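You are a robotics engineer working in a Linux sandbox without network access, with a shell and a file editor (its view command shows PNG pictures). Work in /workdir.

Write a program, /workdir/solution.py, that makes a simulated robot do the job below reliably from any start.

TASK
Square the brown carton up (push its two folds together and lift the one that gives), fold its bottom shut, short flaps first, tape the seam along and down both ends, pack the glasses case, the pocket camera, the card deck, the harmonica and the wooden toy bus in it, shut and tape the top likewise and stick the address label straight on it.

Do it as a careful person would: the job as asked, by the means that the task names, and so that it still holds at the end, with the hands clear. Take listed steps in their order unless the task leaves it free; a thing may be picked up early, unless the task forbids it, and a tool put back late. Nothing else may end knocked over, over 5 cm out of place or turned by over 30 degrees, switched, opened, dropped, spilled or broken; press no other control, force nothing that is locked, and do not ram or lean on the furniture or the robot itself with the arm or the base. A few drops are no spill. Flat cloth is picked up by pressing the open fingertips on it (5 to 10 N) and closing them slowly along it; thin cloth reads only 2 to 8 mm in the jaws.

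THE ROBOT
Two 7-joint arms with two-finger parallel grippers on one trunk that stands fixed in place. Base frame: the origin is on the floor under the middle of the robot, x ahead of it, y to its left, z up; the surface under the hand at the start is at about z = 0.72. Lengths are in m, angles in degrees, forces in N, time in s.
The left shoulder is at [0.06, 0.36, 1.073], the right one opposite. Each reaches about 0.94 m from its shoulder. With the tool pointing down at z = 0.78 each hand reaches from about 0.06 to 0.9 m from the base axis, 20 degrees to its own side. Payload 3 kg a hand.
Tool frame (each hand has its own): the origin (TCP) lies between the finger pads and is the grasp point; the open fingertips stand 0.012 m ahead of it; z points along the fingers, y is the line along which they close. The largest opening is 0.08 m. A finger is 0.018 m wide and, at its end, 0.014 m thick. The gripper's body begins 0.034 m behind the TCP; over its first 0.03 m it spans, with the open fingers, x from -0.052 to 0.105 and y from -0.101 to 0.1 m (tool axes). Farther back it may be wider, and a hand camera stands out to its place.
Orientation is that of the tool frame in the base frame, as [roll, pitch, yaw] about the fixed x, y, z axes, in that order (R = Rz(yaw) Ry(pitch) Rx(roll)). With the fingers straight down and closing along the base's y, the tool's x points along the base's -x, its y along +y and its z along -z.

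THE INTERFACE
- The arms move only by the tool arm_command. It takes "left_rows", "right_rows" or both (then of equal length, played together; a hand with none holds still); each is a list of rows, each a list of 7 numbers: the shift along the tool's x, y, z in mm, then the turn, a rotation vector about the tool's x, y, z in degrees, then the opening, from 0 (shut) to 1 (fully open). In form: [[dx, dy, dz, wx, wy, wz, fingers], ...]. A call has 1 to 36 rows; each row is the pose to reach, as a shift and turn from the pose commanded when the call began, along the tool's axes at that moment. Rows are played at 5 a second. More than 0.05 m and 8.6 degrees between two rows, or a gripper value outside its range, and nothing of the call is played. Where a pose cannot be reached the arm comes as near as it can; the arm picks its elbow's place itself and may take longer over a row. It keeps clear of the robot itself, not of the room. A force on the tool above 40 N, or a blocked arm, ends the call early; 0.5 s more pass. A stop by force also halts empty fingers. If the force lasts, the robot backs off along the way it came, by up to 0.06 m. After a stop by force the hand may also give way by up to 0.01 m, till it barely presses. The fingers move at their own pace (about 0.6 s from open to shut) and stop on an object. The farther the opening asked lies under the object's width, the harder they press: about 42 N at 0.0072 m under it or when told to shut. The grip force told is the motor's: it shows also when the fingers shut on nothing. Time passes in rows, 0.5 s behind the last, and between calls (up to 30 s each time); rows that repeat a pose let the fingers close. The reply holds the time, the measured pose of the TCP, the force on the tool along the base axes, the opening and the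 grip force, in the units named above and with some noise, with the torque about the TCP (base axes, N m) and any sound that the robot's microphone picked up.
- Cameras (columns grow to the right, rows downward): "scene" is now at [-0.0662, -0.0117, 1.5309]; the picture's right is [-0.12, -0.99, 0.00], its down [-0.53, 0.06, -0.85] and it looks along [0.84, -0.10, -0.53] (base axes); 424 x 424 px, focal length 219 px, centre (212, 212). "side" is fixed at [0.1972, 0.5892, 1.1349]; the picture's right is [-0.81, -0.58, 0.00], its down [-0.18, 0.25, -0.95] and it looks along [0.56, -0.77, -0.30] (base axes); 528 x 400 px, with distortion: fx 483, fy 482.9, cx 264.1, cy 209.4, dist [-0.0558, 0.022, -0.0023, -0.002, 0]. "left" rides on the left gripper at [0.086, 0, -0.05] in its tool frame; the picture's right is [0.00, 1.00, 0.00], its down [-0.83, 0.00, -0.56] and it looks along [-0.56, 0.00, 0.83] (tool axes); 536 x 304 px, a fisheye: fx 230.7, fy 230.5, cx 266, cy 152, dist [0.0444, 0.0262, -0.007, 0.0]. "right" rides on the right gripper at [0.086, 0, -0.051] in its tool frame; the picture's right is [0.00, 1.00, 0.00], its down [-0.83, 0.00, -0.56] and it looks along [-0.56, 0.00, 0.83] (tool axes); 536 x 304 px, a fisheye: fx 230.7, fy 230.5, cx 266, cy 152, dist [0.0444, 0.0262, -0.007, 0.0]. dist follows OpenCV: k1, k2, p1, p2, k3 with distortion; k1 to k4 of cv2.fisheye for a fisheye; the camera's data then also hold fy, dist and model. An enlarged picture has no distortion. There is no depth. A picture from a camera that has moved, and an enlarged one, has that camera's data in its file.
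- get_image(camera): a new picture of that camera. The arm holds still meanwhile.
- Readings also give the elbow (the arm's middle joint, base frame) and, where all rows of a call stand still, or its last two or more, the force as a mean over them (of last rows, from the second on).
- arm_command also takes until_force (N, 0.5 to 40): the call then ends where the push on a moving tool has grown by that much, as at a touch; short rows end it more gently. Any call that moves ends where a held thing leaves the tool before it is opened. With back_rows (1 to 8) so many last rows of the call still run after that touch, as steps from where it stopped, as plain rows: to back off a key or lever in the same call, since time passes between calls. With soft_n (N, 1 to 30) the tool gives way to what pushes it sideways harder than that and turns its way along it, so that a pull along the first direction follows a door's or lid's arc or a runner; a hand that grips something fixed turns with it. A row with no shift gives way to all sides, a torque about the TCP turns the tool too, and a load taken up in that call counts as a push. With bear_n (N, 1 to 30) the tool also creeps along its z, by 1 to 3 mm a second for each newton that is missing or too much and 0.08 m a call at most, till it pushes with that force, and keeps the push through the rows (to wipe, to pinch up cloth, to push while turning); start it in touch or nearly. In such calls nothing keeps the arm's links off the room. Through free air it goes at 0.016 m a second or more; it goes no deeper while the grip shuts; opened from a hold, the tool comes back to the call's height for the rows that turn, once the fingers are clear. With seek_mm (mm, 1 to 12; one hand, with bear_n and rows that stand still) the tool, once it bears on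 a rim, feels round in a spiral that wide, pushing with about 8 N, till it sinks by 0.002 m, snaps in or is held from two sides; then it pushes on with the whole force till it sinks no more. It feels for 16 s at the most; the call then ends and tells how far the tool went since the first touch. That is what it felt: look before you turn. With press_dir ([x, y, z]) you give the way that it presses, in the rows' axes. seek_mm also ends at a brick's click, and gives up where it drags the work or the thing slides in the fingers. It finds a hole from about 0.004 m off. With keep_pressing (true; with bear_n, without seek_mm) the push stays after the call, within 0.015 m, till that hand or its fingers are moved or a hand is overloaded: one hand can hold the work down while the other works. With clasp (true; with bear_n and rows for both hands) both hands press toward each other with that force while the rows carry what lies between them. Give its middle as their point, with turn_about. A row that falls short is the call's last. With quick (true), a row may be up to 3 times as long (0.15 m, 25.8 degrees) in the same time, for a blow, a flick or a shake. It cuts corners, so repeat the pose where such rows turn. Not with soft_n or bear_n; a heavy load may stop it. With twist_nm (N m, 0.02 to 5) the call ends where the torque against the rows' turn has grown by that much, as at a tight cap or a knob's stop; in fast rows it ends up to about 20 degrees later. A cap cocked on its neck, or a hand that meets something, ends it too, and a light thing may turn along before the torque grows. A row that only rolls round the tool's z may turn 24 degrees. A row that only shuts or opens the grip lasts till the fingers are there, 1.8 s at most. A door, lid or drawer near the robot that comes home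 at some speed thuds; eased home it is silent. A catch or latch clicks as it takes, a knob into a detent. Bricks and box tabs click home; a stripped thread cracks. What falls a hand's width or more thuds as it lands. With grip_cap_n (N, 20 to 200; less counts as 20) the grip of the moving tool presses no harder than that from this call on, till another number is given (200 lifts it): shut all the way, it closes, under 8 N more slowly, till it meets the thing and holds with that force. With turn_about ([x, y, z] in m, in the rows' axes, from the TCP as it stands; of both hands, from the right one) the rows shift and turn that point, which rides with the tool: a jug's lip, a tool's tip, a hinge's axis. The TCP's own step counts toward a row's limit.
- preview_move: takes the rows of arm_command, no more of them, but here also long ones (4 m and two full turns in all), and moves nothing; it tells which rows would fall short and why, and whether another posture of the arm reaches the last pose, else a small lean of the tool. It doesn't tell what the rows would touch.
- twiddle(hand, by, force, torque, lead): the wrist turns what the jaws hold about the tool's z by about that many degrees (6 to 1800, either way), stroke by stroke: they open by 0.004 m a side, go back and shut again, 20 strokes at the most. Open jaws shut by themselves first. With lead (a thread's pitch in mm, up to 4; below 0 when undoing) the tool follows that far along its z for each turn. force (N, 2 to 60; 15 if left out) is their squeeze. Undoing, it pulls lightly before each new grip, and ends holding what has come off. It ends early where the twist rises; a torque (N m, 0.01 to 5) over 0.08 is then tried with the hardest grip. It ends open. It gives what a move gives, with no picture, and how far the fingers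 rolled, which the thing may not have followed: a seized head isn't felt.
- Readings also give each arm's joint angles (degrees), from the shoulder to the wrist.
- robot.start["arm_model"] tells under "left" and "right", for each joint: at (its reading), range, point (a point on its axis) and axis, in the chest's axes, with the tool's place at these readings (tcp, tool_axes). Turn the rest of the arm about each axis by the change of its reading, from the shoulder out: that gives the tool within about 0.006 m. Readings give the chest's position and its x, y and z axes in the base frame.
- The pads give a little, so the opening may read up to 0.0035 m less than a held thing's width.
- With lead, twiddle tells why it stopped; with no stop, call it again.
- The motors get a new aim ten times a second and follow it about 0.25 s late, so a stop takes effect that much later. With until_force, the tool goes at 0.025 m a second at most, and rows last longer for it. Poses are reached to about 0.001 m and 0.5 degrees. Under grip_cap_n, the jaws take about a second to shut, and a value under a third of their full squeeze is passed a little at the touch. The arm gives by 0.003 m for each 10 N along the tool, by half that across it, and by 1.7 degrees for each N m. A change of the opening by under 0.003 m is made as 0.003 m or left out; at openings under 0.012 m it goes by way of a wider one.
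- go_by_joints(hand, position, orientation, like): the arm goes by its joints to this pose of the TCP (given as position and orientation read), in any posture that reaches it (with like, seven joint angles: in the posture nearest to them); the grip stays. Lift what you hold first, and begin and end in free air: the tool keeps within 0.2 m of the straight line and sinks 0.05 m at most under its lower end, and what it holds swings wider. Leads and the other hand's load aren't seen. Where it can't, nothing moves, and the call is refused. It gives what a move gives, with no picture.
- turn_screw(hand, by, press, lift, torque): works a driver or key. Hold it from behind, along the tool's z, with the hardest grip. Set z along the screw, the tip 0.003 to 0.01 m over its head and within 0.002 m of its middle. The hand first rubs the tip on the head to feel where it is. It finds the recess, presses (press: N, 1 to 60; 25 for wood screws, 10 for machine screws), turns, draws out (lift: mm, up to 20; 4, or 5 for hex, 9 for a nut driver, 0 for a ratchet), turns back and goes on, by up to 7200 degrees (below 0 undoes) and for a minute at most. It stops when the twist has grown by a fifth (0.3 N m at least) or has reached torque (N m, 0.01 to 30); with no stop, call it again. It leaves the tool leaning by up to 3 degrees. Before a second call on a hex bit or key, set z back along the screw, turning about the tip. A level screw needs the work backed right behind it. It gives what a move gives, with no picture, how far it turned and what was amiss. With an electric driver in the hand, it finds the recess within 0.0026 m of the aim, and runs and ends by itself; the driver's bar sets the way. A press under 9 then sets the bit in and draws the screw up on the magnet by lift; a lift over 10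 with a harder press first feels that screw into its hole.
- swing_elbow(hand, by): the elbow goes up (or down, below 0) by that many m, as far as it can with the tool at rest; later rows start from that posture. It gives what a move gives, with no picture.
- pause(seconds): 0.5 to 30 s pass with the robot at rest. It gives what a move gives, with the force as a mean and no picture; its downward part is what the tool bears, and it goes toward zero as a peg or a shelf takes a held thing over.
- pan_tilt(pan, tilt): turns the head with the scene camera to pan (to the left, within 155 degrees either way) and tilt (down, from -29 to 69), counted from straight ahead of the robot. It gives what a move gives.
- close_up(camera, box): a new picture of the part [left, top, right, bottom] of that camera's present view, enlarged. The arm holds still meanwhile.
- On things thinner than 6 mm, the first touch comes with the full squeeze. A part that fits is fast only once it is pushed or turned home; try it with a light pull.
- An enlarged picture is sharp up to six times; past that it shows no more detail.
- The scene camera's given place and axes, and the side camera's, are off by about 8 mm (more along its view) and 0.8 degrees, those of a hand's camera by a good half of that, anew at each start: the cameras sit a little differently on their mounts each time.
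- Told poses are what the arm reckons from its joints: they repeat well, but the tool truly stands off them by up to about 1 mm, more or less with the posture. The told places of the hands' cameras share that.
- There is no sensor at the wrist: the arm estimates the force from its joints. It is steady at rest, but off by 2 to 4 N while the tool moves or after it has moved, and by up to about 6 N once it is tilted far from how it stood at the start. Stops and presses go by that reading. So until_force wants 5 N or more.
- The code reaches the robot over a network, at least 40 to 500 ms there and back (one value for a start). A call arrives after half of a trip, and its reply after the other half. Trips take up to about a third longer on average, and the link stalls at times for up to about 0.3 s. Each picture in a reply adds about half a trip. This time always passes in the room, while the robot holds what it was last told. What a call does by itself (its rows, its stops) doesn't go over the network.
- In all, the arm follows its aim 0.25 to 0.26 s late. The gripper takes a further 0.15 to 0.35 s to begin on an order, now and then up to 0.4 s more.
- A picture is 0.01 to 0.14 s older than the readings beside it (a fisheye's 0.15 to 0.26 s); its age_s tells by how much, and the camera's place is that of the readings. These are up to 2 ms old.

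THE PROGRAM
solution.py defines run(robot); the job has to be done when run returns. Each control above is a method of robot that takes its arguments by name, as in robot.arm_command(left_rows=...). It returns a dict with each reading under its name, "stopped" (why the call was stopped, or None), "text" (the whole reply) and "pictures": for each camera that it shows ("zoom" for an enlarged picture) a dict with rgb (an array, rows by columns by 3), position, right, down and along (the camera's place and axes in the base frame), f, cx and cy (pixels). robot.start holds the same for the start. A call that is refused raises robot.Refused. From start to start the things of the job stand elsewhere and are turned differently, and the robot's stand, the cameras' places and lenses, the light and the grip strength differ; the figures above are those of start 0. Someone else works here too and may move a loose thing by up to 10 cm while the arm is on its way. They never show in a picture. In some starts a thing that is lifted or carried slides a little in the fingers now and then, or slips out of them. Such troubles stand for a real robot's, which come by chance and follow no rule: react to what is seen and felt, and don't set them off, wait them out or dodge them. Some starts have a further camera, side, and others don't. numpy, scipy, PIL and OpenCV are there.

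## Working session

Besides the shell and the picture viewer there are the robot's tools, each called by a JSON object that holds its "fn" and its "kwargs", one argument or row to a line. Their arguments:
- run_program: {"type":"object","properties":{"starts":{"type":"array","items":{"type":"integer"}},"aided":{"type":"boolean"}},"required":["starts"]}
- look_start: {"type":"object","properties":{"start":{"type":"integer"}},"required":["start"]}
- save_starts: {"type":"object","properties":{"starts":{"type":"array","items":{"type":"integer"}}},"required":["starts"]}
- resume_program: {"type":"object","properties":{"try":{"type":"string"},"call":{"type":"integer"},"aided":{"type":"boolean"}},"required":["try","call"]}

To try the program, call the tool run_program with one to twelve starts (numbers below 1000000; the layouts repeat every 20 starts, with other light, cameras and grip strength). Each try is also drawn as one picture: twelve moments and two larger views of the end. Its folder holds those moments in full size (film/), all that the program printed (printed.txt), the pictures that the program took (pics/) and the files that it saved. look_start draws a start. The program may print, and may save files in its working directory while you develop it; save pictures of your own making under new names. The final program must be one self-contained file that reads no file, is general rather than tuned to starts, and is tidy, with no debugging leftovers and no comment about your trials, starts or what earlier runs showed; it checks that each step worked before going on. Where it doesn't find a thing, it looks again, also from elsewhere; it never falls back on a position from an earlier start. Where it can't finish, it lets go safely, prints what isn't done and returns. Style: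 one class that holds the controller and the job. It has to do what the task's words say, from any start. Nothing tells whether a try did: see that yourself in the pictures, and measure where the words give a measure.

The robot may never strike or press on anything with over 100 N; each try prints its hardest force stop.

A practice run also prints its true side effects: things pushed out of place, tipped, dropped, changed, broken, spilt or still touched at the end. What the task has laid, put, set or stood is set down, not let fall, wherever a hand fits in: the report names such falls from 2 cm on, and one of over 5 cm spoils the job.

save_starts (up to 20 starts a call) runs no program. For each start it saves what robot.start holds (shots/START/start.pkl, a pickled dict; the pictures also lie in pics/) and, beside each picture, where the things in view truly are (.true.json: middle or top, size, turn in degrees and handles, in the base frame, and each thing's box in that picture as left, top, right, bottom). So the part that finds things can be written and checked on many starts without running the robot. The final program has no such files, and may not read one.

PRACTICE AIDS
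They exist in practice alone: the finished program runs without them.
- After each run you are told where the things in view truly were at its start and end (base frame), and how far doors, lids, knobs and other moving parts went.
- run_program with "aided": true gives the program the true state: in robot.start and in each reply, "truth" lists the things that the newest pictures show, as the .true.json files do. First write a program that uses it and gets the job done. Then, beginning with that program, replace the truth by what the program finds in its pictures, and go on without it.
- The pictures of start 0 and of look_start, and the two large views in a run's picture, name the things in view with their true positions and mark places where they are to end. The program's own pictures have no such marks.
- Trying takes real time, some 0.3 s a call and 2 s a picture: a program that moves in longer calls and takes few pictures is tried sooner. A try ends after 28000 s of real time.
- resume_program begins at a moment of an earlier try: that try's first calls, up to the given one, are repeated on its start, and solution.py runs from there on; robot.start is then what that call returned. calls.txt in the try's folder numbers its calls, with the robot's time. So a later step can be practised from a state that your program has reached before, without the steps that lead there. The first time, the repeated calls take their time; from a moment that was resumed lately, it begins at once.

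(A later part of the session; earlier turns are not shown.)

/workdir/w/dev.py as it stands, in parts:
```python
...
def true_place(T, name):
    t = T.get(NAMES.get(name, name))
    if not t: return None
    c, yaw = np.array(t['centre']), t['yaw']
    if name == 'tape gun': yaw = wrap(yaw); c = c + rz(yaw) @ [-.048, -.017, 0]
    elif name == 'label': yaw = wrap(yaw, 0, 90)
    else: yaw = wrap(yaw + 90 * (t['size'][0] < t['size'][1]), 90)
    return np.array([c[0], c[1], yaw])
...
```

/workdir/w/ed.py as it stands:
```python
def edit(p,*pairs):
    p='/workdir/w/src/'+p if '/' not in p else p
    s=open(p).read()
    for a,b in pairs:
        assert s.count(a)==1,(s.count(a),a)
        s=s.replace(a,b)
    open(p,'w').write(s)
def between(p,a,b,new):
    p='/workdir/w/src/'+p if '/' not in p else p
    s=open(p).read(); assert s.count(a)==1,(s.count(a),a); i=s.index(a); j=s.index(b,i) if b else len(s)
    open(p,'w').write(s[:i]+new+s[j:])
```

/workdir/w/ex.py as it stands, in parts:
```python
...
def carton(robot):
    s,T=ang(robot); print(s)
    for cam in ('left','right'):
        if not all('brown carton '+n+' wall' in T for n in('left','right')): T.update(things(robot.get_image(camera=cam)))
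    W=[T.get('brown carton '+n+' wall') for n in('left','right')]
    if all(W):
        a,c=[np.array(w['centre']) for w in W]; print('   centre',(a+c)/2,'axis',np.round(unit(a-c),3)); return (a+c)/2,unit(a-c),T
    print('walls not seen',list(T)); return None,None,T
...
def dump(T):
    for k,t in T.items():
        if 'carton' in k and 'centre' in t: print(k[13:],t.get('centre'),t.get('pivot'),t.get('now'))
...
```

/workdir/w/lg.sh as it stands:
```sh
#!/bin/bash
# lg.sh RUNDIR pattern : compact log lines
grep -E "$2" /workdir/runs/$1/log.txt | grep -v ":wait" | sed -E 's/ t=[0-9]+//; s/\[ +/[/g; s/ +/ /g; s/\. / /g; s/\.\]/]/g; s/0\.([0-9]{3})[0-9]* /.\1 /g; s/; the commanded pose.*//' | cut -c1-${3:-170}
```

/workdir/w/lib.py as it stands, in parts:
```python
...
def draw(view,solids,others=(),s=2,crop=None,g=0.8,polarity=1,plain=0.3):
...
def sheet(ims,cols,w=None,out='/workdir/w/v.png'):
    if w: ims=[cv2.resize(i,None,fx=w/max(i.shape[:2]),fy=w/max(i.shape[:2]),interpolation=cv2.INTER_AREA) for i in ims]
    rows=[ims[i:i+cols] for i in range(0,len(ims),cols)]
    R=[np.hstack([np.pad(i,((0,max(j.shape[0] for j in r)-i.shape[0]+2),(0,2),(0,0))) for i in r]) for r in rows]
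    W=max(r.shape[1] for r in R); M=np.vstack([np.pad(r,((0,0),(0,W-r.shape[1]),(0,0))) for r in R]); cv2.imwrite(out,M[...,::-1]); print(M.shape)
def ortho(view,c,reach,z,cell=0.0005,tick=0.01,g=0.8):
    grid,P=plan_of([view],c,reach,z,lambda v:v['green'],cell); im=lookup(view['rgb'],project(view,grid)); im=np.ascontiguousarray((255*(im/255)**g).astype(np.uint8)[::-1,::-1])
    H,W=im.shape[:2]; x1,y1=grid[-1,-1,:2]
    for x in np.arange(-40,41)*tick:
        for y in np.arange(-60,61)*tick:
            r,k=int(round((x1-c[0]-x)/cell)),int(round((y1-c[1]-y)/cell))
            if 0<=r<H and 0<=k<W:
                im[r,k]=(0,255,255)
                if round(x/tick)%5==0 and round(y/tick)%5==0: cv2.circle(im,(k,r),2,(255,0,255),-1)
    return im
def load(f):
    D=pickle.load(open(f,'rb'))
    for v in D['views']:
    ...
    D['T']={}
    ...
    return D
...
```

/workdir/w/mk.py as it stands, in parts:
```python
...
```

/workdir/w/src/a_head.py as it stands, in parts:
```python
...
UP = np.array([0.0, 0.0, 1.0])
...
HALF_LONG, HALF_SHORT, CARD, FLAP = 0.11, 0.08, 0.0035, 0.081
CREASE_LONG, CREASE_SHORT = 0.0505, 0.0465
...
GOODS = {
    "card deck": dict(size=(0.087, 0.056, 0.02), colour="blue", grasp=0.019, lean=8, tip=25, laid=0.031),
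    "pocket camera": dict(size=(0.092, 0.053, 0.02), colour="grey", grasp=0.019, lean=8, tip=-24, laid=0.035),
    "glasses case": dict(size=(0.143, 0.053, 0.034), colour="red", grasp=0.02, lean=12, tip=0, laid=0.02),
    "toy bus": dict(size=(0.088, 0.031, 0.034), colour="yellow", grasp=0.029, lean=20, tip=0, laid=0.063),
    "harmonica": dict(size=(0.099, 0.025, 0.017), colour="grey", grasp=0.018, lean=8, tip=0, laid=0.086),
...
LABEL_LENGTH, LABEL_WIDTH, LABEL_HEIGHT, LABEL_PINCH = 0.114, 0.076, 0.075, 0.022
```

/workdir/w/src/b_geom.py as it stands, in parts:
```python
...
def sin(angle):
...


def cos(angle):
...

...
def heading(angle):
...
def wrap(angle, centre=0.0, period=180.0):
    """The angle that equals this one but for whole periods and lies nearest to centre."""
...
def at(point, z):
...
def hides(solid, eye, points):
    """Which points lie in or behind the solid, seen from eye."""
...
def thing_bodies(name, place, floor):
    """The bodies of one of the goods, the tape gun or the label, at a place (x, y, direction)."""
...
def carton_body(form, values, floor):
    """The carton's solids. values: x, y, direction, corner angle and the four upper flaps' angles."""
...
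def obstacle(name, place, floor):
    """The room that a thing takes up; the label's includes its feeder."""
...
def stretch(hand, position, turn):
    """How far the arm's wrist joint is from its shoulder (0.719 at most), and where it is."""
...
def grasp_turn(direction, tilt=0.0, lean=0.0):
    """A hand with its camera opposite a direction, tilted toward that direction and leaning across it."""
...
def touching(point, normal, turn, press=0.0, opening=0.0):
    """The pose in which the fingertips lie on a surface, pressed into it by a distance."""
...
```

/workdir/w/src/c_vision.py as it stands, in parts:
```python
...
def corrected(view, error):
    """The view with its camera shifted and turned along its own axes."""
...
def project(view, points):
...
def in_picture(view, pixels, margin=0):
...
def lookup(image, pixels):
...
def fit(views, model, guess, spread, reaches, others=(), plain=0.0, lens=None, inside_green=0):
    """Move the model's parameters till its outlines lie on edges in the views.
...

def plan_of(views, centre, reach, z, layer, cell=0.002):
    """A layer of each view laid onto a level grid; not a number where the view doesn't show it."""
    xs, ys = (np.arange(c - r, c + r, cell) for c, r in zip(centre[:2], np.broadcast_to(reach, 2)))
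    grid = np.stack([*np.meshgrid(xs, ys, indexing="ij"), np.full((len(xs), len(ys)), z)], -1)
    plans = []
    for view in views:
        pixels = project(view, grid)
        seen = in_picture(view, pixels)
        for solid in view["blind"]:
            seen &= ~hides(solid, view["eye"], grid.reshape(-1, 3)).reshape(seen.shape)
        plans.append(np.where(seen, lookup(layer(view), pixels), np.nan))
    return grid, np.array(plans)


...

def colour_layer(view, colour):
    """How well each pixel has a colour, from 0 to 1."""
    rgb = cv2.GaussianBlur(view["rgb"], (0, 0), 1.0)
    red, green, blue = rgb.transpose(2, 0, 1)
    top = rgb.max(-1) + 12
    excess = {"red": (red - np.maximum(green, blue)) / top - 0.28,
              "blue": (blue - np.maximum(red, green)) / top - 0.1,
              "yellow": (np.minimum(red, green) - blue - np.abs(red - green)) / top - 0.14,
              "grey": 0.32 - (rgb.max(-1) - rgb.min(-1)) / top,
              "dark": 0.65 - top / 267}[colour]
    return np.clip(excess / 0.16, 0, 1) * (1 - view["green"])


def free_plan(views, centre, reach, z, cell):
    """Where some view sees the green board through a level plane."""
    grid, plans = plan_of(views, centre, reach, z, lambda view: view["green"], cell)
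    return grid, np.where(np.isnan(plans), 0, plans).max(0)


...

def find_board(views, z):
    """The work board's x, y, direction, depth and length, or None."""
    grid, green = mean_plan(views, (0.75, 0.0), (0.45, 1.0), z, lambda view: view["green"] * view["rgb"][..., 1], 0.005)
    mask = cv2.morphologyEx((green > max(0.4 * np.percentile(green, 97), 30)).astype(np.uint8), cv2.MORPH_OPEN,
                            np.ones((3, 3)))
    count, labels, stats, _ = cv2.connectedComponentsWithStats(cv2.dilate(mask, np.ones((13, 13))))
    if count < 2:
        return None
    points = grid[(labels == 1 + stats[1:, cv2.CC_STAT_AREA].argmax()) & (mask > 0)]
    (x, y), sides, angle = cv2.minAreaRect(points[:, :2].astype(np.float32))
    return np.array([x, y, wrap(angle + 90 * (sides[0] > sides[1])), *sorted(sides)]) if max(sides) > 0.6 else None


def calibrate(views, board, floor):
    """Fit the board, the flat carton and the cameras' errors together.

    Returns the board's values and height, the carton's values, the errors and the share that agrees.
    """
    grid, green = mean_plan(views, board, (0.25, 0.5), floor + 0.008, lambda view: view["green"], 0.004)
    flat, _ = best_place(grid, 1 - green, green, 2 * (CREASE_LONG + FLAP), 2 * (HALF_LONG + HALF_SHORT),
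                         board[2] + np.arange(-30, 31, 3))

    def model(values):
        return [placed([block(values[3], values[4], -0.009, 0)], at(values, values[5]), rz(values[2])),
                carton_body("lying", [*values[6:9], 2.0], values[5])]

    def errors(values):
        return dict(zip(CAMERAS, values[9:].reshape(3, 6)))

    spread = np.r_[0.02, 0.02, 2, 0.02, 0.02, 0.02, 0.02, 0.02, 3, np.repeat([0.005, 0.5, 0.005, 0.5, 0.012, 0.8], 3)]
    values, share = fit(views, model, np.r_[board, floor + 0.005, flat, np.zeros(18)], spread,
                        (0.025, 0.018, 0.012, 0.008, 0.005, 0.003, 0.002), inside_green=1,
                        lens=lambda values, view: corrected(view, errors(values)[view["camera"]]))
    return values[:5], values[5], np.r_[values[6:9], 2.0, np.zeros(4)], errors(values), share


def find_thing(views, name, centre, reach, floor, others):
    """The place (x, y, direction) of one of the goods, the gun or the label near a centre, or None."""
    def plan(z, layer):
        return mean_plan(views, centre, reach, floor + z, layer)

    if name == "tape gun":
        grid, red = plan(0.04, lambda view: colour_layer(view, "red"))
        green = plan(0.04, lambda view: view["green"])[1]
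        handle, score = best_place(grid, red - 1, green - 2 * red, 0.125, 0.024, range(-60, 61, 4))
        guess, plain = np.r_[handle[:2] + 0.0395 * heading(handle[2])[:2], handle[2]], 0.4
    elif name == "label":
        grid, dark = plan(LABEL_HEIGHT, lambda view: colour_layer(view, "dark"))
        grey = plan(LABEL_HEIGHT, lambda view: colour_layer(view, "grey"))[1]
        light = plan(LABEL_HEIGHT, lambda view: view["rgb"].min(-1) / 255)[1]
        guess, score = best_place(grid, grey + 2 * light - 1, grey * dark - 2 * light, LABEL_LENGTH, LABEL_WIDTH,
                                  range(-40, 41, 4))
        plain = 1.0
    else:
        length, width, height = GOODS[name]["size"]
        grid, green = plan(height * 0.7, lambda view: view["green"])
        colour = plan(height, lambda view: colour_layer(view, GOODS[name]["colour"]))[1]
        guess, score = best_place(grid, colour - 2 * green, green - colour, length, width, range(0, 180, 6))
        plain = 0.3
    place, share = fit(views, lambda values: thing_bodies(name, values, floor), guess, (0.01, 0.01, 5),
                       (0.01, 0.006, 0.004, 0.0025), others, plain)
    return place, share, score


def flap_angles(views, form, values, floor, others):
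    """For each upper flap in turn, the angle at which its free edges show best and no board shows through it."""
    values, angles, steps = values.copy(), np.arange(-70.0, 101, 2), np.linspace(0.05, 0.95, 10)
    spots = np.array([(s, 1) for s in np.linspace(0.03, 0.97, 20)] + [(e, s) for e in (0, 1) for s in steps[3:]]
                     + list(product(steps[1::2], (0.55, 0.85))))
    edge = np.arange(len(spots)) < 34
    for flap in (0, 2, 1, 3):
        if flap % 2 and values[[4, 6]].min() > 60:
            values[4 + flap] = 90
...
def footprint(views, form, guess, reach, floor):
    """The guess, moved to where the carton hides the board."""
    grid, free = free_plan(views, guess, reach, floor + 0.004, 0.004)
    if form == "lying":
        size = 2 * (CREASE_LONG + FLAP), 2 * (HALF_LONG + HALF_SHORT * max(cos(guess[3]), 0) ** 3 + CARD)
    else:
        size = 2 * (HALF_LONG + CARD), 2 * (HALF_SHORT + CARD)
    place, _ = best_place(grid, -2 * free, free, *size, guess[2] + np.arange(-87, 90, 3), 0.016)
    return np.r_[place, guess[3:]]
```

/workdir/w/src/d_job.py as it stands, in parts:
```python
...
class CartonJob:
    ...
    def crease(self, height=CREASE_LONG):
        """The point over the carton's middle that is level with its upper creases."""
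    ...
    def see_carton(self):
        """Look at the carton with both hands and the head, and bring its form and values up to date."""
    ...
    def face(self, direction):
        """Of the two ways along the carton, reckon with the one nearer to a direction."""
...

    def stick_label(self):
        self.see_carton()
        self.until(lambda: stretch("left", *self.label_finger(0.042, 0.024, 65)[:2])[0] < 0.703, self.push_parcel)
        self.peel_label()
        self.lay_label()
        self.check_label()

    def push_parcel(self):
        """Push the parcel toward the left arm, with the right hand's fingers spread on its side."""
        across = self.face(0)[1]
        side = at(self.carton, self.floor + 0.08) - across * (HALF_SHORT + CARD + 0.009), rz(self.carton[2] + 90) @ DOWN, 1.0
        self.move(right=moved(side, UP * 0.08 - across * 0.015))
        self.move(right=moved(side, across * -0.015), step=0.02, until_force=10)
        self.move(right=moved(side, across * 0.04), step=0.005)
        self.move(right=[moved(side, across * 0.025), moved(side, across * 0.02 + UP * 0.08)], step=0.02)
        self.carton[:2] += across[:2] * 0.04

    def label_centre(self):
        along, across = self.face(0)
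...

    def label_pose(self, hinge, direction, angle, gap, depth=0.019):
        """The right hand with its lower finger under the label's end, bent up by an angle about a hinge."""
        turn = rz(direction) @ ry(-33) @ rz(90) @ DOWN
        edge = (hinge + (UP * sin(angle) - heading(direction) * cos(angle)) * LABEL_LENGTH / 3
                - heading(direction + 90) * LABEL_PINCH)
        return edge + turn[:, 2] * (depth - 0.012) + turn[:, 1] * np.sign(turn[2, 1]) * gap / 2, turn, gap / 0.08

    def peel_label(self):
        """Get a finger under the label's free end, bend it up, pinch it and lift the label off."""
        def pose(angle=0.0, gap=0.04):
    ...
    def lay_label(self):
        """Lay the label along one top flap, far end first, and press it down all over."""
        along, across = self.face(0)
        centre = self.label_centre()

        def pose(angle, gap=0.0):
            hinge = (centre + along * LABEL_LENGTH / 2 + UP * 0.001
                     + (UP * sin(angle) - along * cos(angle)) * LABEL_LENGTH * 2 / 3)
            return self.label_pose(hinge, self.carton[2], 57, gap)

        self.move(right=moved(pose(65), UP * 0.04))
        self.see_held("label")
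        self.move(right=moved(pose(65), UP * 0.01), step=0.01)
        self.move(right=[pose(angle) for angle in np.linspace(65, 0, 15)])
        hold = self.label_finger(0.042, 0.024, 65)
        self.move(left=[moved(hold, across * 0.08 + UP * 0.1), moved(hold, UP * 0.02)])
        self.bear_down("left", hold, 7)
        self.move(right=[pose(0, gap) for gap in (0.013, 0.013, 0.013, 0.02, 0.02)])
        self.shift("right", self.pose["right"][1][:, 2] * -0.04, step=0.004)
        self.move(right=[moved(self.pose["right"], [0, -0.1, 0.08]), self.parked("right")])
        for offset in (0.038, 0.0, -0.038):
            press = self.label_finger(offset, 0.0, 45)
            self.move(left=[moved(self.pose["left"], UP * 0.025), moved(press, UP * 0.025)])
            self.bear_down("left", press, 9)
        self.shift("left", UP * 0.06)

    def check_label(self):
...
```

```bash
cd /workdir; ls runs/079_start17/film | tail -4; python - <<'EOF'
import cv2,glob
f=sorted(glob.glob('/workdir/runs/079_start17/pics/*right.png'))[-1]; print(f)
im=cv2.imread('/workdir/runs/079_start17/film.png'); c=im[610:820,650:850]; c=cv2.rotate(c,cv2.ROTATE_90_CLOCKWISE); cv2.imwrite('/workdir/w/v.png',cv2.resize(c,None,fx=4,fy=4,interpolation=cv2.INTER_CUBIC))
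EOF
```

```text
08_585s.png
09_722s.png
10_965s.png
11_1041s.png
/workdir/runs/079_start17/pics/580_right.png
```

View /workdir/w/v.png

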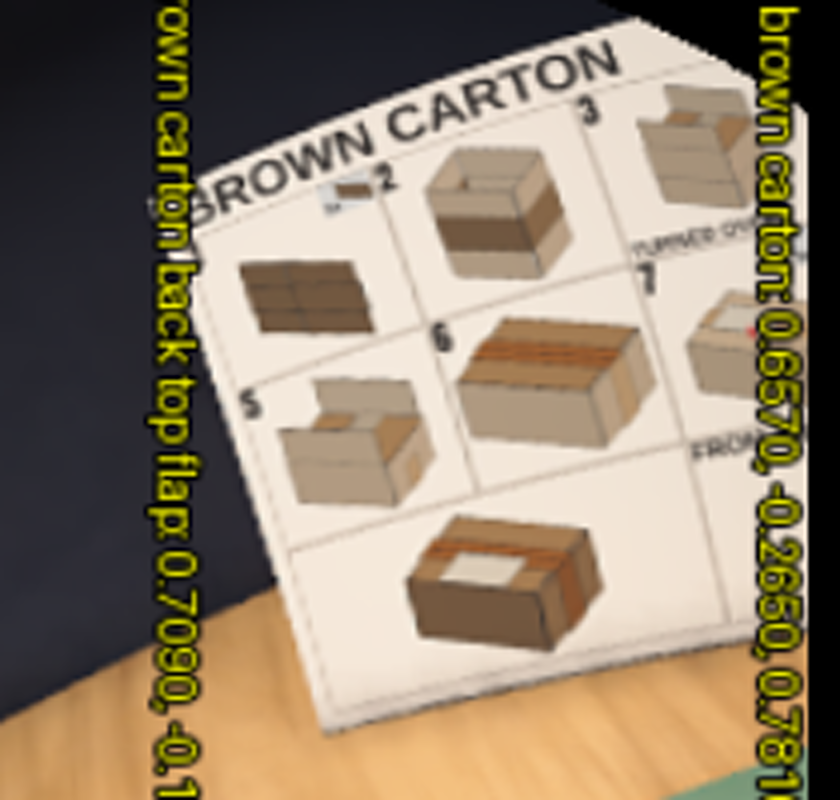

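```bash
cd /workdir; python - <<'EOF'
import json,glob,pickle
n=set()
for f in glob.glob('shots/*/pics/*.true.json')+glob.glob('shots/*/*.true.json'):
    d=json.load(open(f)); 
    ks=list(d) if isinstance(d,dict) else None
    for t in (d['things'] if isinstance(d,dict) else d): n.add(t['name'])
print(ks, sorted(n))
D=pickle.load(open('runs/079_start17/v060_carton.pkl','rb'))
for v in D['views']: print(sorted(v['truth']))
EOF
```

```text
['time_s', 'things'] ['address label', 'brown carton', 'brown carton back bottom flap', 'brown carton back top flap', 'brown carton back wall', 'brown carton front bottom flap', 'brown carton front top flap', 'brown carton inside', 'brown carton left bottom flap', 'brown carton left top flap', 'brown carton left wall', 'brown carton right bottom flap', 'card deck', 'glasses case', 'green work board', 'harmonica', 'pocket camera', 'round guest soap', 'second bedroom chest drawer', 'shampoo bottle', 'small soap dish', 'top bedroom chest drawer', 'wooden toy bus']
['address label', 'brown carton', 'brown carton back bottom flap', 'brown carton back top flap', 'brown carton back wall', 'brown carton front bottom flap', 'brown carton front top flap', 'brown carton inside', 'brown carton left top flap', 'brown carton right top flap', 'brown carton right wall', 'card deck', 'glasses case', 'harmonica', 'pocket camera', 'wooden toy bus']
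['address label', 'brown carton', 'brown carton back bottom flap', 'brown carton back top flap', 'brown carton back wall', 'brown carton front bottom flap', 'brown carton front top flap', 'brown carton inside', 'brown carton left top flap', 'brown carton right top flap', 'brown carton right wall', 'card deck', 'glasses case', 'harmonica', 'pocket camera', 'wooden toy bus']
['address label', 'brown carton', 'brown carton back bottom flap', 'brown carton back top flap', 'brown carton back wall', 'brown carton front bottom flap', 'brown carton front top flap', 'brown carton inside', 'brown carton left top flap', 'brown carton right top flap', 'brown carton right wall', 'card deck', 'glasses case', 'harmonica', 'pocket camera', 'wooden toy bus']
['address label', 'brown carton', 'brown carton back bottom flap', 'brown carton back top flap', 'brown carton back wall', 'brown carton front bottom flap', 'brown carton front top flap', 'brown carton inside', 'brown carton left top flap', 'brown carton right top flap', 'brown carton right wall', 'card deck', 'glasses case', 'harmonica', 'pocket camera', 'wooden toy bus']
```

```bash
cd /workdir; cat > /tmp/e1.py <<'EOF'
exec(open('/workdir/w/ed.py').read())
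between('d_job.py','    def stick_label(self):','    def label_pose(','''    def stick_label(self):
        self.see_carton()
        self.peel_label()
        self.lay_label()
        self.check_label()

    def label_centre(self):
        along, across = self.face(0)
        return self.crease(CREASE_LONG + CARD / 2) - along * 0.035 + across * 0.04

    def label_finger(self, offset, aside, lean):
        """The left fingertips on the laid label, coming from as far behind it as the arm reaches."""
        along, across = self.face(0)
        poses = [touching(self.label_centre() + along * offset + across * aside, UP, grasp_turn(self.carton[2] + skew, lean))
                 for skew in range(95, 126, 2)]
        return next((pose for pose in poses if stretch("left", *pose[:2])[0] < 0.703), poses[-1])

''')
edit('d_job.py',('hold = self.label_finger(0.042, 0.024, 65)','hold = self.label_finger(0.033, 0.024, 72)'))
EOF
python /tmp/e1.py; python w/mk.py -t carton,things -r 079_start17 19
```

```text
resume 079_start17 call 508
```

{"fn": "resume_program", "kwargs": {
  "try": "079_start17",
  "call": 508,
  "aided": true
}}

```text
start 17: the program ran to its end; ended at 1070 s after 54 calls; force stops 0; side effects: none; picture: runs/080_start17/film.png
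truly, at the start (base frame, m): brown carton middle [0.709, -0.138, 0.731], turned -90.0 degrees; glasses case middle [0.876, 0.091, 0.746], turned -90.0 degrees; brown carton inside top [0.665, -0.138, 0.812], turned -90.0 degrees; pocket camera middle [0.776, 0.166, 0.743], turned -90.0 degrees; card deck middle [0.775, 0.045, 0.738], turned -90.0 degrees; harmonica middle [0.666, 0.092, 0.739], turned -90.0 degrees; wooden toy bus middle [0.697, -0.493, 0.746], turned -90.0 degrees; address label middle [0.827, -0.504, 0.804], turned -90.0 degrees; brown carton back bottom flap middle [0.617, -0.297, 0.74], turned to 0.0 degrees (shut 90.0, open 0.0); brown carton back wall middle [0.708, -0.298, 0.74], turned to 178.0 degrees (shut 90.0, open 0.0); brown carton front bottom flap middle [0.618, -0.138, 0.731], turned to 0.0 degrees (shut 90.0, open 0.0); brown carton left bottom flap middle [0.622, -0.107, 0.737], turned to 0.0 degrees (shut 90.0, open 0.0); green work board middle [0.739, -0.238, 0.724], turned -90.0 degrees; brown carton left wall middle [0.71, -0.108, 0.737], turned to 2.0 degrees (shut 90.0, open 0.0); brown carton back top flap middle [0.8, -0.299, 0.74], turned to 0.0 degrees (shut 90.0, open 0.0); brown carton front top flap middle [0.801, -0.139, 0.731], turned to 0.0 degrees (shut 90.0, open 0.0)
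truly, at the end (base frame, m): brown carton middle [0.657, -0.265, 0.781], turned 156.0 degrees; glasses case middle [0.693, -0.189, 0.749], turned 66.0 degrees; pocket camera middle [0.619, -0.154, 0.75], turned -116.0 degrees; card deck middle [0.767, -0.221, 0.746], turned -115.0 degrees; harmonica middle [0.689, -0.187, 0.81], turned 64.0 degrees; address label middle [0.673, -0.141, 0.834], turned -114.0 degrees; red tape gun middle [0.732, -0.633, 0.758], turned 0.0 degrees; top bedroom chest drawer middle [0.15, -0.771, 1.037], slid to 0.0 (shut 0.0, open 0.313)
truly, parts that move: brown carton back bottom flap turns from 90 (shut) to 0 (open) degrees: 0 at the start, 0 to 90.3 on the way, 90 at the end; brown carton back wall turns from 90 (shut) to 0 (open) degrees: 178 at the start, 88.5 to 178 on the way, 88.7 at the end; brown carton front bottom flap turns from 90 (shut) to 0 (open) degrees: 0 at the start, -2.7 to 90.3 on the way, 90 at the end; brown carton left bottom flap turns from 90 (shut) to 0 (open) degrees: 0 at the start, 0 to 90.2 on the way, 89.7 at the end; brown carton left wall turns from 90 (shut) to 0 (open) degrees: 2 at the start, 2 to 91.5 on the way, 91.3 at the end; brown carton back top flap turns from 90 (shut) to 0 (open) degrees: 0 at the start, -70.6 to 90.3 on the way, 90.2 at the end; brown carton front top flap turns from 90 (shut) to 0 (open) degrees: 0 at the start, -69.8 to 90.3 on the way, 90.2 at the end; brown carton right bottom flap turns from 90 (shut) to 0 (open) degrees: 88.2 at the start, 88.1 to 90.2 on the way, 89.7 at the end
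The carton is packed, taped and labelled.
```

```bash
cd /workdir; w/lg.sh 080_start17 'lay_label|bear_down|truth|true carton' 200 | tail -32
```

```text
 true carton upright [.691 -.190 -23.4679 88.6196 90.3 90 90.2 90 ]
527 lay_label |r p[.673 -.162 0.9696] F[-1 0 2] g.000 q57,20,-39,121,-29,21,-18
 truth label [0.696, -0.153, 0.928] yaw -109.0 tilt 65 [0.874, 0.982]
530 lay_label |r p[.673 -.163 0.9395] F[0 -0 1] g.000 q57,24,-39,121,-27,17,-18
531 lay_label |r p[.633 -.146 .861 ] F[-2 -0 1] g.000 q63,32,-42,126,-31,8,-7
532 lay_label |l p[.718 -.119 0.8662] F[1 2 -2] g.000 q23,70,1,50,76,74,61
533 bear_down |l p[.718 -.119 .854 ] F[-0 2 -2] g.000 T[-0.25 0.22 -0.09] q23,72,1,49,76,74,61
534 bear_down |l p[.718 -.120 0.8463] F[-0 2 2] g.000 T[-0.49 0.21 -0.16] q23,74,1,47,76,74,61
535 bear_down |l p[.719 -.120 0.8462] F[-1 2 3] g.000 T[-0.47 0.19 -0.14] q23,74,1,47,76,74,61
536 bear_down |l p[.719 -.120 0.8462] F[-0 2 3] g.000 T[-0.47 0.19 -0.15] q23,74,1,47,76,74,61
537 bear_down |l p[.718 -.120 0.8462] F[-0 2 5] g.000 T[-0.44 0.22 -0.13] q23,74,1,47,76,74,61
538 lay_label |r p[.640 -.149 0.8664] F[-2 -0 1] g.020 q61,32,-41,125,-30,9,-8
539 lay_label |r p[.620 -.140 0.8998] F[-1 -0 1] g.020 q67,25,-45,128,-33,13,-7
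540 lay_label |r p[.539 -.640 1.1002] F[-2 -0 0] g.079 q64,-20,-87,113,-21,69,-44
541 lay_label |l p[.713 -.146 0.8733] F[2 3 -2] g.000 q36,67,-13,49,63,66,77
542 bear_down |l p[.713 -.146 0.8568] F[2 2 -1] g.000 T[-0.24 0.22 -0.36] q36,68,-13,48,63,66,76
543 bear_down |l p[.713 -.146 0.8491] F[1 2 2] g.000 T[-0.33 0.19 -0.31] q35,69,-12,47,63,65,76
544 bear_down |l p[.713 -.146 .849 ] F[-2 4 6] g.000 T[-0.34 0.24 -0.32] q35,70,-12,47,63,66,76
545 bear_down |l p[.713 -.146 .849 ] F[1 2 7] g.000 T[-0.34 0.18 -0.31] q35,69,-12,47,63,65,76
546 lay_label |l p[.677 -.131 0.8732] F[1 3 -1] g.000 q38,56,-12,67,64,63,69
547 bear_down |l p[.678 -.131 0.8568] F[0 4 0] g.000 T[-0.42 0.2 -0.13] q38,58,-11,66,64,62,68
548 bear_down |l p[.678 -.131 0.8489] F[-1 3 2] g.000 T[-0.41 -0.02 -0.13] q37,59,-11,66,64,62,68
549 bear_down |l p[.678 -.131 0.8488] F[-4 5 9] g.000 T[-0.38 0.03 -0.14] q37,59,-11,65,64,62,68
550 lay_label |l p[.643 -.116 0.8732] F[1 2 -2] g.000 q41,48,-13,80,66,60,64
551 bear_down |l p[.643 -.116 0.8565] F[1 2 -2] g.000 T[-0.36 0.14 -0.11] q40,50,-12,79,67,59,63
552 bear_down |l p[.643 -.116 .849 ] F[-0 2 1] g.000 T[-0.33 0.09 -0.22] q40,51,-12,79,67,59,63
553 bear_down |l p[.643 -.116 0.8489] F[-3 4 6] g.000 T[-0.33 0.12 -0.21] q40,51,-12,79,67,59,62
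554 lay_label |l p[.643 -.116 0.9047] F[0 3 -2] g.000 q40,45,-12,81,64,61,66
 true carton upright [.691 -.190 -23.4679 88.6196 90.2 90 90.2 90 ]
 truth label [0.673, -0.141, 0.834] yaw -114.0 tilt 0 [0.833, 0.834]
 truth brown carton [0.657, -0.265, 0.781] yaw 156.0 tilt 90 [0.731, 0.832]
```

View /workdir/runs/080_start17/film.png

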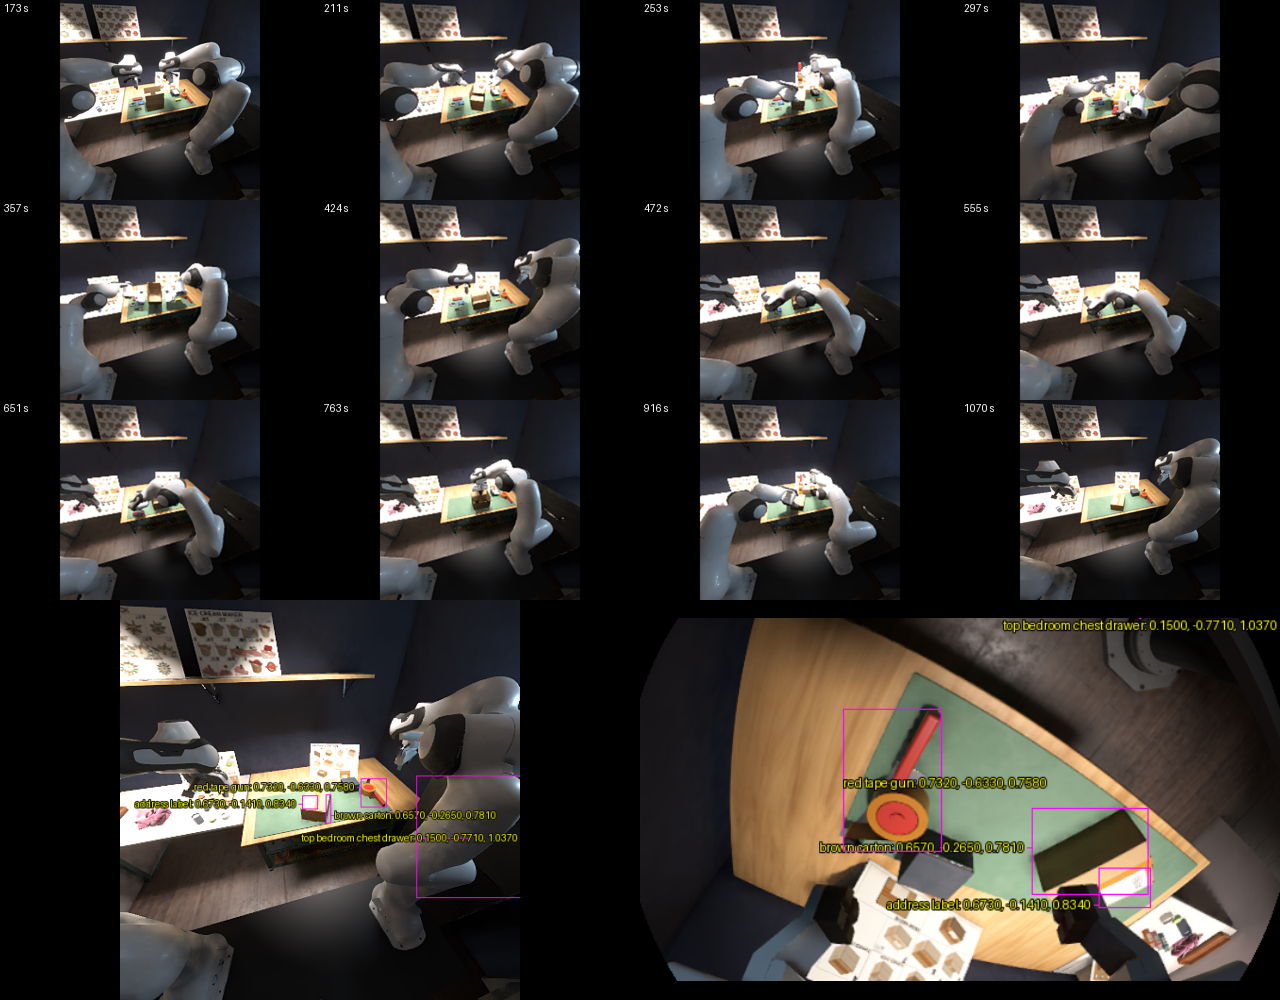

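```bash
cd /workdir; cat > /tmp/g.py <<'EOF'
exec(open('/workdir/w/lib.py').read())
F=[f for f in sorted(glob.glob('/workdir/runs/07[3-9]*/v*_find.pkl')) if pickle.load(open(f,'rb'))['name']=='tape gun']
print(len(F)); ims=[]
for f in F[0:2]+F[9:11]+F[-6:-4]:
    D=load(f); t=true_place(D['T'],'tape gun'); v=D['views'][-1]
    im=draw(v,thing_bodies('tape gun',t if t is not None else D['centre'],D['floor']),s=1); 
    ims+=[im,np.dstack([255*colour_layer(v,'red'),255*v['green'],0*v['green']]).astype(np.uint8)]
sheet(ims,4,400)
EOF
OMP_NUM_THREADS=1 python /tmp/g.py
```

```text
48
(687, 1608, 3)
```

View /workdir/w/v.png

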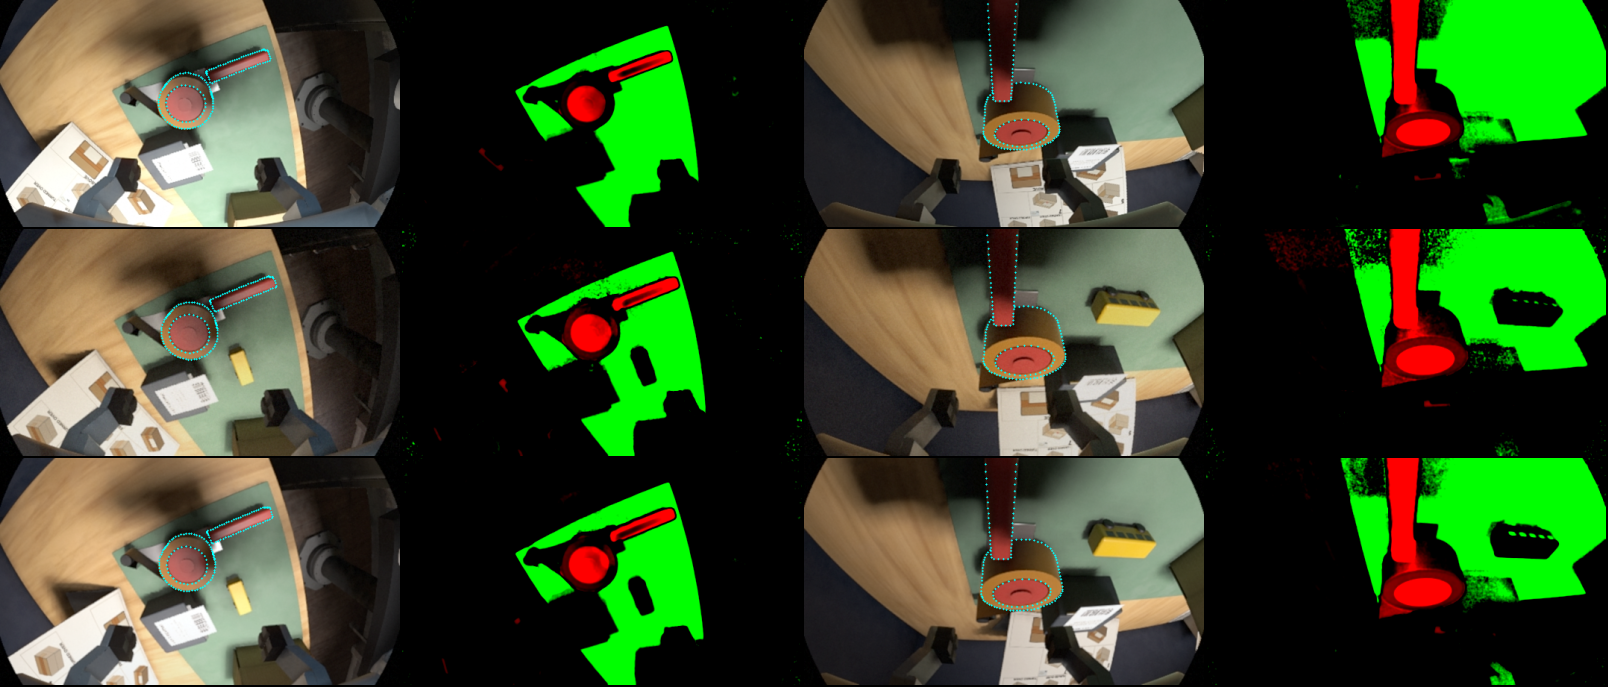

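```bash
cd /workdir; cp w/src/c_vision.py /tmp/c_vision.bak; cat > /tmp/e1.py <<'EOF'
exec(open('/workdir/w/ed.py').read())
between('c_vision.py','def plan_of(','def colour_layer(','''def plan_of(views, centre, reach, z, layers, cell, others=()):
    """Layers of each view laid onto a level grid; not a number where the view doesn't show the place."""
    xs, ys = (np.arange(c - r, c + r, cell) for c, r in zip(centre[:2], np.broadcast_to(reach, 2)))
    grid = np.stack([*np.meshgrid(xs, ys, indexing="ij"), np.full((len(xs), len(ys)), z)], -1)
    plans = []
    for view in views:
        pixels = project(view, grid)
        seen = in_picture(view, pixels)
        for solid in [*view["blind"], *others]:
            seen[seen] = ~hides(solid, view["eye"], grid[seen])
        plans.append([np.where(seen, lookup(layer, pixels), np.nan) for layer in layers(view)])
    return grid, np.array(plans)


def mean_plan(*arguments):
    grid, plans = plan_of(*arguments)
    return grid, np.nansum(plans, 0) / np.maximum(np.sum(~np.isnan(plans), 0), 1)


def best_place(grid, inside, around, length, width, angles, rim=0.012, disc=(0, 0, 0)):
    """The place and angle of a shape with the most of inside under it and of around about it, and its score.

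    The shape is a rectangle, with a disc (x, y, radius) joined to it.
    """
    cell = grid[1, 0, 0] - grid[0, 0, 0]
    half = int((max(np.hypot(length, width) / 2, np.hypot(*disc[:2]) + disc[2]) + 1.5 * rim) / cell) + 1
    x, y = np.mgrid[-half:half + 1, -half:half + 1] * cell
    best = (-np.inf,)
    for angle in angles:
        u, v = x * cos(angle) + y * sin(angle), y * cos(angle) - x * sin(angle)
        beyond = np.minimum(np.maximum(np.abs(u) - length / 2, np.abs(v) - width / 2),
                            np.hypot(u - disc[0], v - disc[1]) - disc[2])
        score = sum(cv2.filter2D(layer.astype(np.float32), -1, (mask / mask.sum()).astype(np.float32),
                                 borderType=cv2.BORDER_CONSTANT)
                    for layer, mask in ((inside, (beyond < 0) * (1 + 3.0 * (beyond > -rim))),
                                        (around, (beyond > 0) & (beyond < rim))))
        k = np.unravel_index(score.argmax(), score.shape)
        best = max(best, (float(score[k]), grid[k][0], grid[k][1], angle))
    return np.array(best[1:]), best[0]


''')
between('c_vision.py','def free_plan(','def find_board(','')
edit('c_vision.py',
('''    grid, green = mean_plan(views, (0.75, 0.0), (0.45, 1.0), z, lambda view: view["green"] * view["rgb"][..., 1], 0.005)
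''','''    grid, (green,) = mean_plan(views, (0.75, 0.0), (0.45, 1.0), z,
                               lambda view: [view["green"] * view["rgb"][..., 1]], 0.005)
'''),
('''grid, green = mean_plan(views, board, (0.25, 0.5), floor + 0.008, lambda view: view["green"], 0.004)''',
 '''grid, (green,) = mean_plan(views, board, (0.25, 0.5), floor + 0.008, lambda view: [view["green"]], 0.004)'''),
('''    grid, free = free_plan(views, guess, reach, floor + 0.004, 0.004)
''','''    grid, plans = plan_of(views, guess, reach, floor + 0.004, lambda view: [view["green"]], 0.004)
    free = np.nan_to_num(plans[:, 0]).max(0)
'''),
('(red - np.maximum(green, blue)) / top - 0.28','(red - np.maximum(green, blue) - np.maximum(green - blue, 0) / 2) / top - 0.14'))
between('c_vision.py','def find_thing(','def flap_angles(','''def find_thing(views, name, centre, reach, floor, others):
    """The place (x, y, direction) of one of the goods, the gun or the label near a centre, or None."""
    def plan(z, *colours):
        return mean_plan(views, centre, reach, floor + z, lambda view: [colour_layer(view, c) for c in colours],
                         0.003, others)

    if name == "tape gun":
        grid, (red,) = plan(0.05, "red")
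        handle, score = best_place(grid, red, -red, 0.125, 0.024, range(-180, 180, 5), disc=(0.123, 0.0273, 0.038))
        guess, plain = np.r_[handle[:2] + 0.0395 * heading(handle[2])[:2], handle[2]], 0.4
    elif name == "label":
        grid, (dark, grey, light) = plan(LABEL_HEIGHT, "dark", "grey", "light")
        guess, score = best_place(grid, grey + 2 * light - 1, grey * dark - 2 * light, LABEL_LENGTH, LABEL_WIDTH,
                                  range(-40, 41, 4))
        plain = 1.0
    else:
        length, width, height = GOODS[name]["size"]
        grid, (green, colour) = plan(height * 0.85, "green", GOODS[name]["colour"])
        guess, score = best_place(grid, colour - 2 * green, green - colour, length, width, range(0, 180, 6))
        plain = 0.3
    place, share = fit(views, lambda values: thing_bodies(name, values, floor), guess, (0.01, 0.01, 5),
                       (0.01, 0.006, 0.004, 0.0025), others, plain)
    return place, share, score


''')
edit('c_vision.py',('''    rgb = cv2.GaussianBlur(view["rgb"], (0, 0), 1.0)
    red,''','''    if colour in ("green", "light"):
        return view["green"] if colour == "green" else view["rgb"].min(-1) / 255
    rgb = cv2.GaussianBlur(view["rgb"], (0, 0), 1.0)
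    red,'''))
edit('/workdir/w/lib.py',("plan_of([view],c,reach,z,lambda v:v['green'],cell)","plan_of([view],c,reach,z,lambda v:[v['green']],cell)"))
EOF
python /tmp/e1.py; cat > w/t13.py <<'EOF'
exec(open('/workdir/w/lib.py').read())
from multiprocessing import Pool
ORDER=['tape gun','label','glasses case','card deck','toy bus','pocket camera','harmonica']
def one(f):
    D=load(f); out=[]; fl=D['floor']; V=D['views']; P=dict(D['places'])
    if D['tag']=='survey':
        board,fl,carton,err,share=calibrate(V,D['board'],fl); V=[corrected(v,err[v['camera']]) for v in V[1:]]; S=carton_body('lying',carton,fl)
        jobs=[(n,board,(.26,.55)) for n in ORDER]; P={}
    else: S=carton_body(D['form'],D['carton'],fl); jobs=[(D['name'],D['centre'],D['reach'])]
    for n,c,r in jobs:
        O=S+[s for k,p in P.items() if k!=n for s in obstacle(k,p,fl)]
        t=true_place(D['T'],n); t0=time.process_time(); p,share,score=find_thing(V,n,c,r,fl,O); dt=time.process_time()-t0; P[n]=p
        if t is None and n=='tape gun': t=D['places'].get(n)
        if t is None: continue
        _,s2,c2=find_thing(V,n,c,r,fl,O+obstacle(n,t,fl))
        out.append((n,D['tag']+str(len(V)),share,score,np.array([*(p-t)[:2]*1e3,wrap((p-t)[2])]),D['file'],dt,s2,c2))
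    return out
if __name__=='__main__':
    R=sum(Pool(2).map(one,sys.argv[1:],1),[]); pickle.dump(R,open('/tmp/R3.pkl','wb'))
    for k in sorted({r[:2] for r in R}):
        S=[r for r in R if r[:2]==k]; G=[r for r in S if np.hypot(*r[4][:2])<12]; E=np.array([r[4] for r in G] or [[0,0,0]]); w=max(S,key=lambda r:r[7]*max(r[8],0))
        print(*k,len(S),'share %.2f score %.2f prod %.2f'%(min([r[2] for r in G]+[9]),min([r[3] for r in G]+[9]),min([r[2]*r[3] for r in G]+[9])),'| absent %.2f %.2f |'%w[7:9],'mean',np.round(E.mean(0),1),'max',np.round(abs(E).max(0),1),'BAD',[(r[5],round(r[2],2),round(r[3],2)) for r in S if np.hypot(*r[4][:2])>=12][:2],'%.1fs'%S[0][6])
EOF
time OMP_NUM_THREADS=1 python w/t13.py runs/07[3-9]*/v*_find.pkl runs/07[3-9]*/v*_survey.pkl
```

```text
card deck find1 16 share 0.88 score 0.82 prod 0.81 | absent 1.00 0.86 | mean [-0.3  0.  -0.4] max [1.3 2.3 1.1] BAD [] 0.2s
card deck find2 8 share 0.86 score 0.96 prod 0.86 | absent 1.00 0.85 | mean [-0.3 -0.1 -0.3] max [1.2 2.1 0.7] BAD [] 0.2s
card deck survey8 6 share 0.97 score 1.42 prod 1.38 | absent 0.97 0.65 | mean [ 0.2  0.5 -0.1] max [0.5 1.4 0.6] BAD [] 1.6s
glasses case find1 20 share 0.96 score 1.34 prod 1.30 | absent 1.00 0.74 | mean [-0.5  0.4 -0.5] max [1.9 2.1 1. ] BAD [] 0.3s
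glasses case find2 10 share 0.97 score 1.38 prod 1.37 | absent 1.00 0.74 | mean [-0.5  0.2 -0.4] max [1.7 2.1 0.7] BAD [] 0.2s
glasses case survey8 6 share 0.82 score 1.03 prod 0.87 | absent 0.88 0.59 | mean [-0.2  0.2 -0.3] max [1.1 1.2 0.7] BAD [] 1.9s
harmonica find1 10 share 0.82 score 1.09 prod 0.90 | absent 1.00 0.82 | mean [-1.2 -1.3  0. ] max [2.1 3.5 0.5] BAD [] 0.2s
harmonica find2 5 share 0.84 score 1.23 prod 1.16 | absent 0.96 0.70 | mean [-1.3 -1.2 -0.1] max [2.  3.  0.3] BAD [] 0.2s
harmonica survey8 6 share 0.86 score 1.25 prod 1.12 | absent 0.95 0.85 | mean [ 0.3  0.1 -0.1] max [1.  0.9 0.5] BAD [] 2.2s
label find1 4 share 0.68 score 1.25 prod 0.86 | absent 0.61 0.76 | mean [ 4.9  0.7 -0.2] max [10.7  1.9  0.3] BAD [] 0.2s
label find2 2 share 1.00 score 1.37 prod 1.37 | absent 0.41 -0.07 | mean [-0.7  0.8 -0.2] max [0.8 1.8 0.2] BAD [] 0.2s
label survey8 6 share 0.98 score 1.28 prod 1.27 | absent 0.46 1.01 | mean [-0.8 -0.2 -0.2] max [1.9 1.6 0.6] BAD [] 1.8s
pocket camera find1 18 share 0.77 score 1.41 prod 1.22 | absent 1.00 0.68 | mean [-0.2  1.6 -0.1] max [3.5 4.6 3.5] BAD [] 0.2s
pocket camera find2 9 share 0.73 score 1.42 prod 1.16 | absent 0.94 0.66 | mean [ 0.6  1.3 -0. ] max [3.3 4.5 1.3] BAD [] 0.2s
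pocket camera survey8 6 share 0.65 score 1.52 prod 1.01 | absent 0.80 0.70 | mean [-1.4  1.7  0.7] max [2.1 2.4 4. ] BAD [] 2.1s
tape gun find1 32 share 0.93 score 0.69 prod 0.66 | absent 0.99 0.44 | mean [-0.1 -0.2 -0.6] max [2.2 1.6 2.9] BAD [] 0.5s
tape gun find2 16 share 0.94 score 0.58 prod 0.56 | absent 0.54 0.39 | mean [-0.1 -0.1 -0.6] max [2.  1.5 1. ] BAD [] 0.4s
tape gun survey8 6 share 0.93 score 0.58 prod 0.55 | absent 0.98 0.33 | mean [-0.4  0.2 -0.2] max [2.3 1.4 0.5] BAD [] 2.1s
toy bus find1 10 share 0.80 score 1.38 prod 1.25 | absent 1.00 0.77 | mean [-0.9 -1.2  0. ] max [1.4 3.5 0.8] BAD [] 0.2s
toy bus find2 5 share 0.88 score 1.47 prod 1.31 | absent 0.87 0.76 | mean [-0.8 -0.8  0.2] max [1.2 2.  0.9] BAD [] 0.2s
toy bus survey8 6 share 0.91 score 0.73 prod 0.67 | absent 0.93 0.60 | mean [-0.5 -0.5 -0. ] max [1.9 1.9 0.6] BAD [] 1.8s
real	2m27.476s
user	4m41.542s
sys	0m2.319s
```

```bash
cd /workdir; cat > /tmp/g.py <<'EOF'
exec(open('/workdir/w/lib.py').read())
R=pickle.load(open('/tmp/R3.pkl','rb')); ims=[]
for n in['toy bus','card deck','glasses case','harmonica']:
  for r in sorted([r for r in R if r[0]==n],key=lambda r:r[3])[:2]:
    D=load('/workdir/runs/'+r[5]); t=true_place(D['T'],n); print(n,r[5],round(r[3],2),end=' | ')
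    V=[v for v in D['views'] if v['camera']!='scene' and in_picture(v,project(v,at(t,.75)),10)][:2]
    for v in (V*2)[:2]:
        im=ortho(v,t,(.06,.09),D['floor']+GOODS[n]['size'][2],.001,1,1.0); g,P=plan_of([v],t,(.06,.09),D['floor']+GOODS[n]['size'][2],lambda v:[colour_layer(v,GOODS[n]['colour']),v['green']],.001)
        P=np.nan_to_num(P[0])[:,::-1,::-1]; ims+=[im,np.dstack([255*P[0],255*P[1],0*P[0]]).astype(np.uint8)]; print(im[60,80],end=' ')
    print()
sheet(ims,8)
EOF
OMP_NUM_THREADS=1 python /tmp/g.py
```

```text
toy bus 076_start2/v001_survey.pkl 0.73 | [117  81  15] [178 140  78] 
toy bus 076_start0/v001_survey.pkl 0.96 | [168 124  13] [152 113  35] 
card deck 076_start2/v022_find.pkl 0.82 | [209 198 198] [209 198 198] 
card deck 076_start0/v022_find.pkl 0.87 | [159 154 159] [159 154 159] 
glasses case 076_start11/v001_survey.pkl 1.03 | [186  81  79] [168  74  74] 
glasses case 076_start17/v001_survey.pkl 1.04 | [183  79  81] [188  83  85] 
harmonica 076_start2/v056_find.pkl 1.09 | [250 247 242] [250 247 242] 
harmonica 076_start2/v058_find.pkl 1.23 | [250 247 242] [62 54 46] 
(489, 1456, 3)
```

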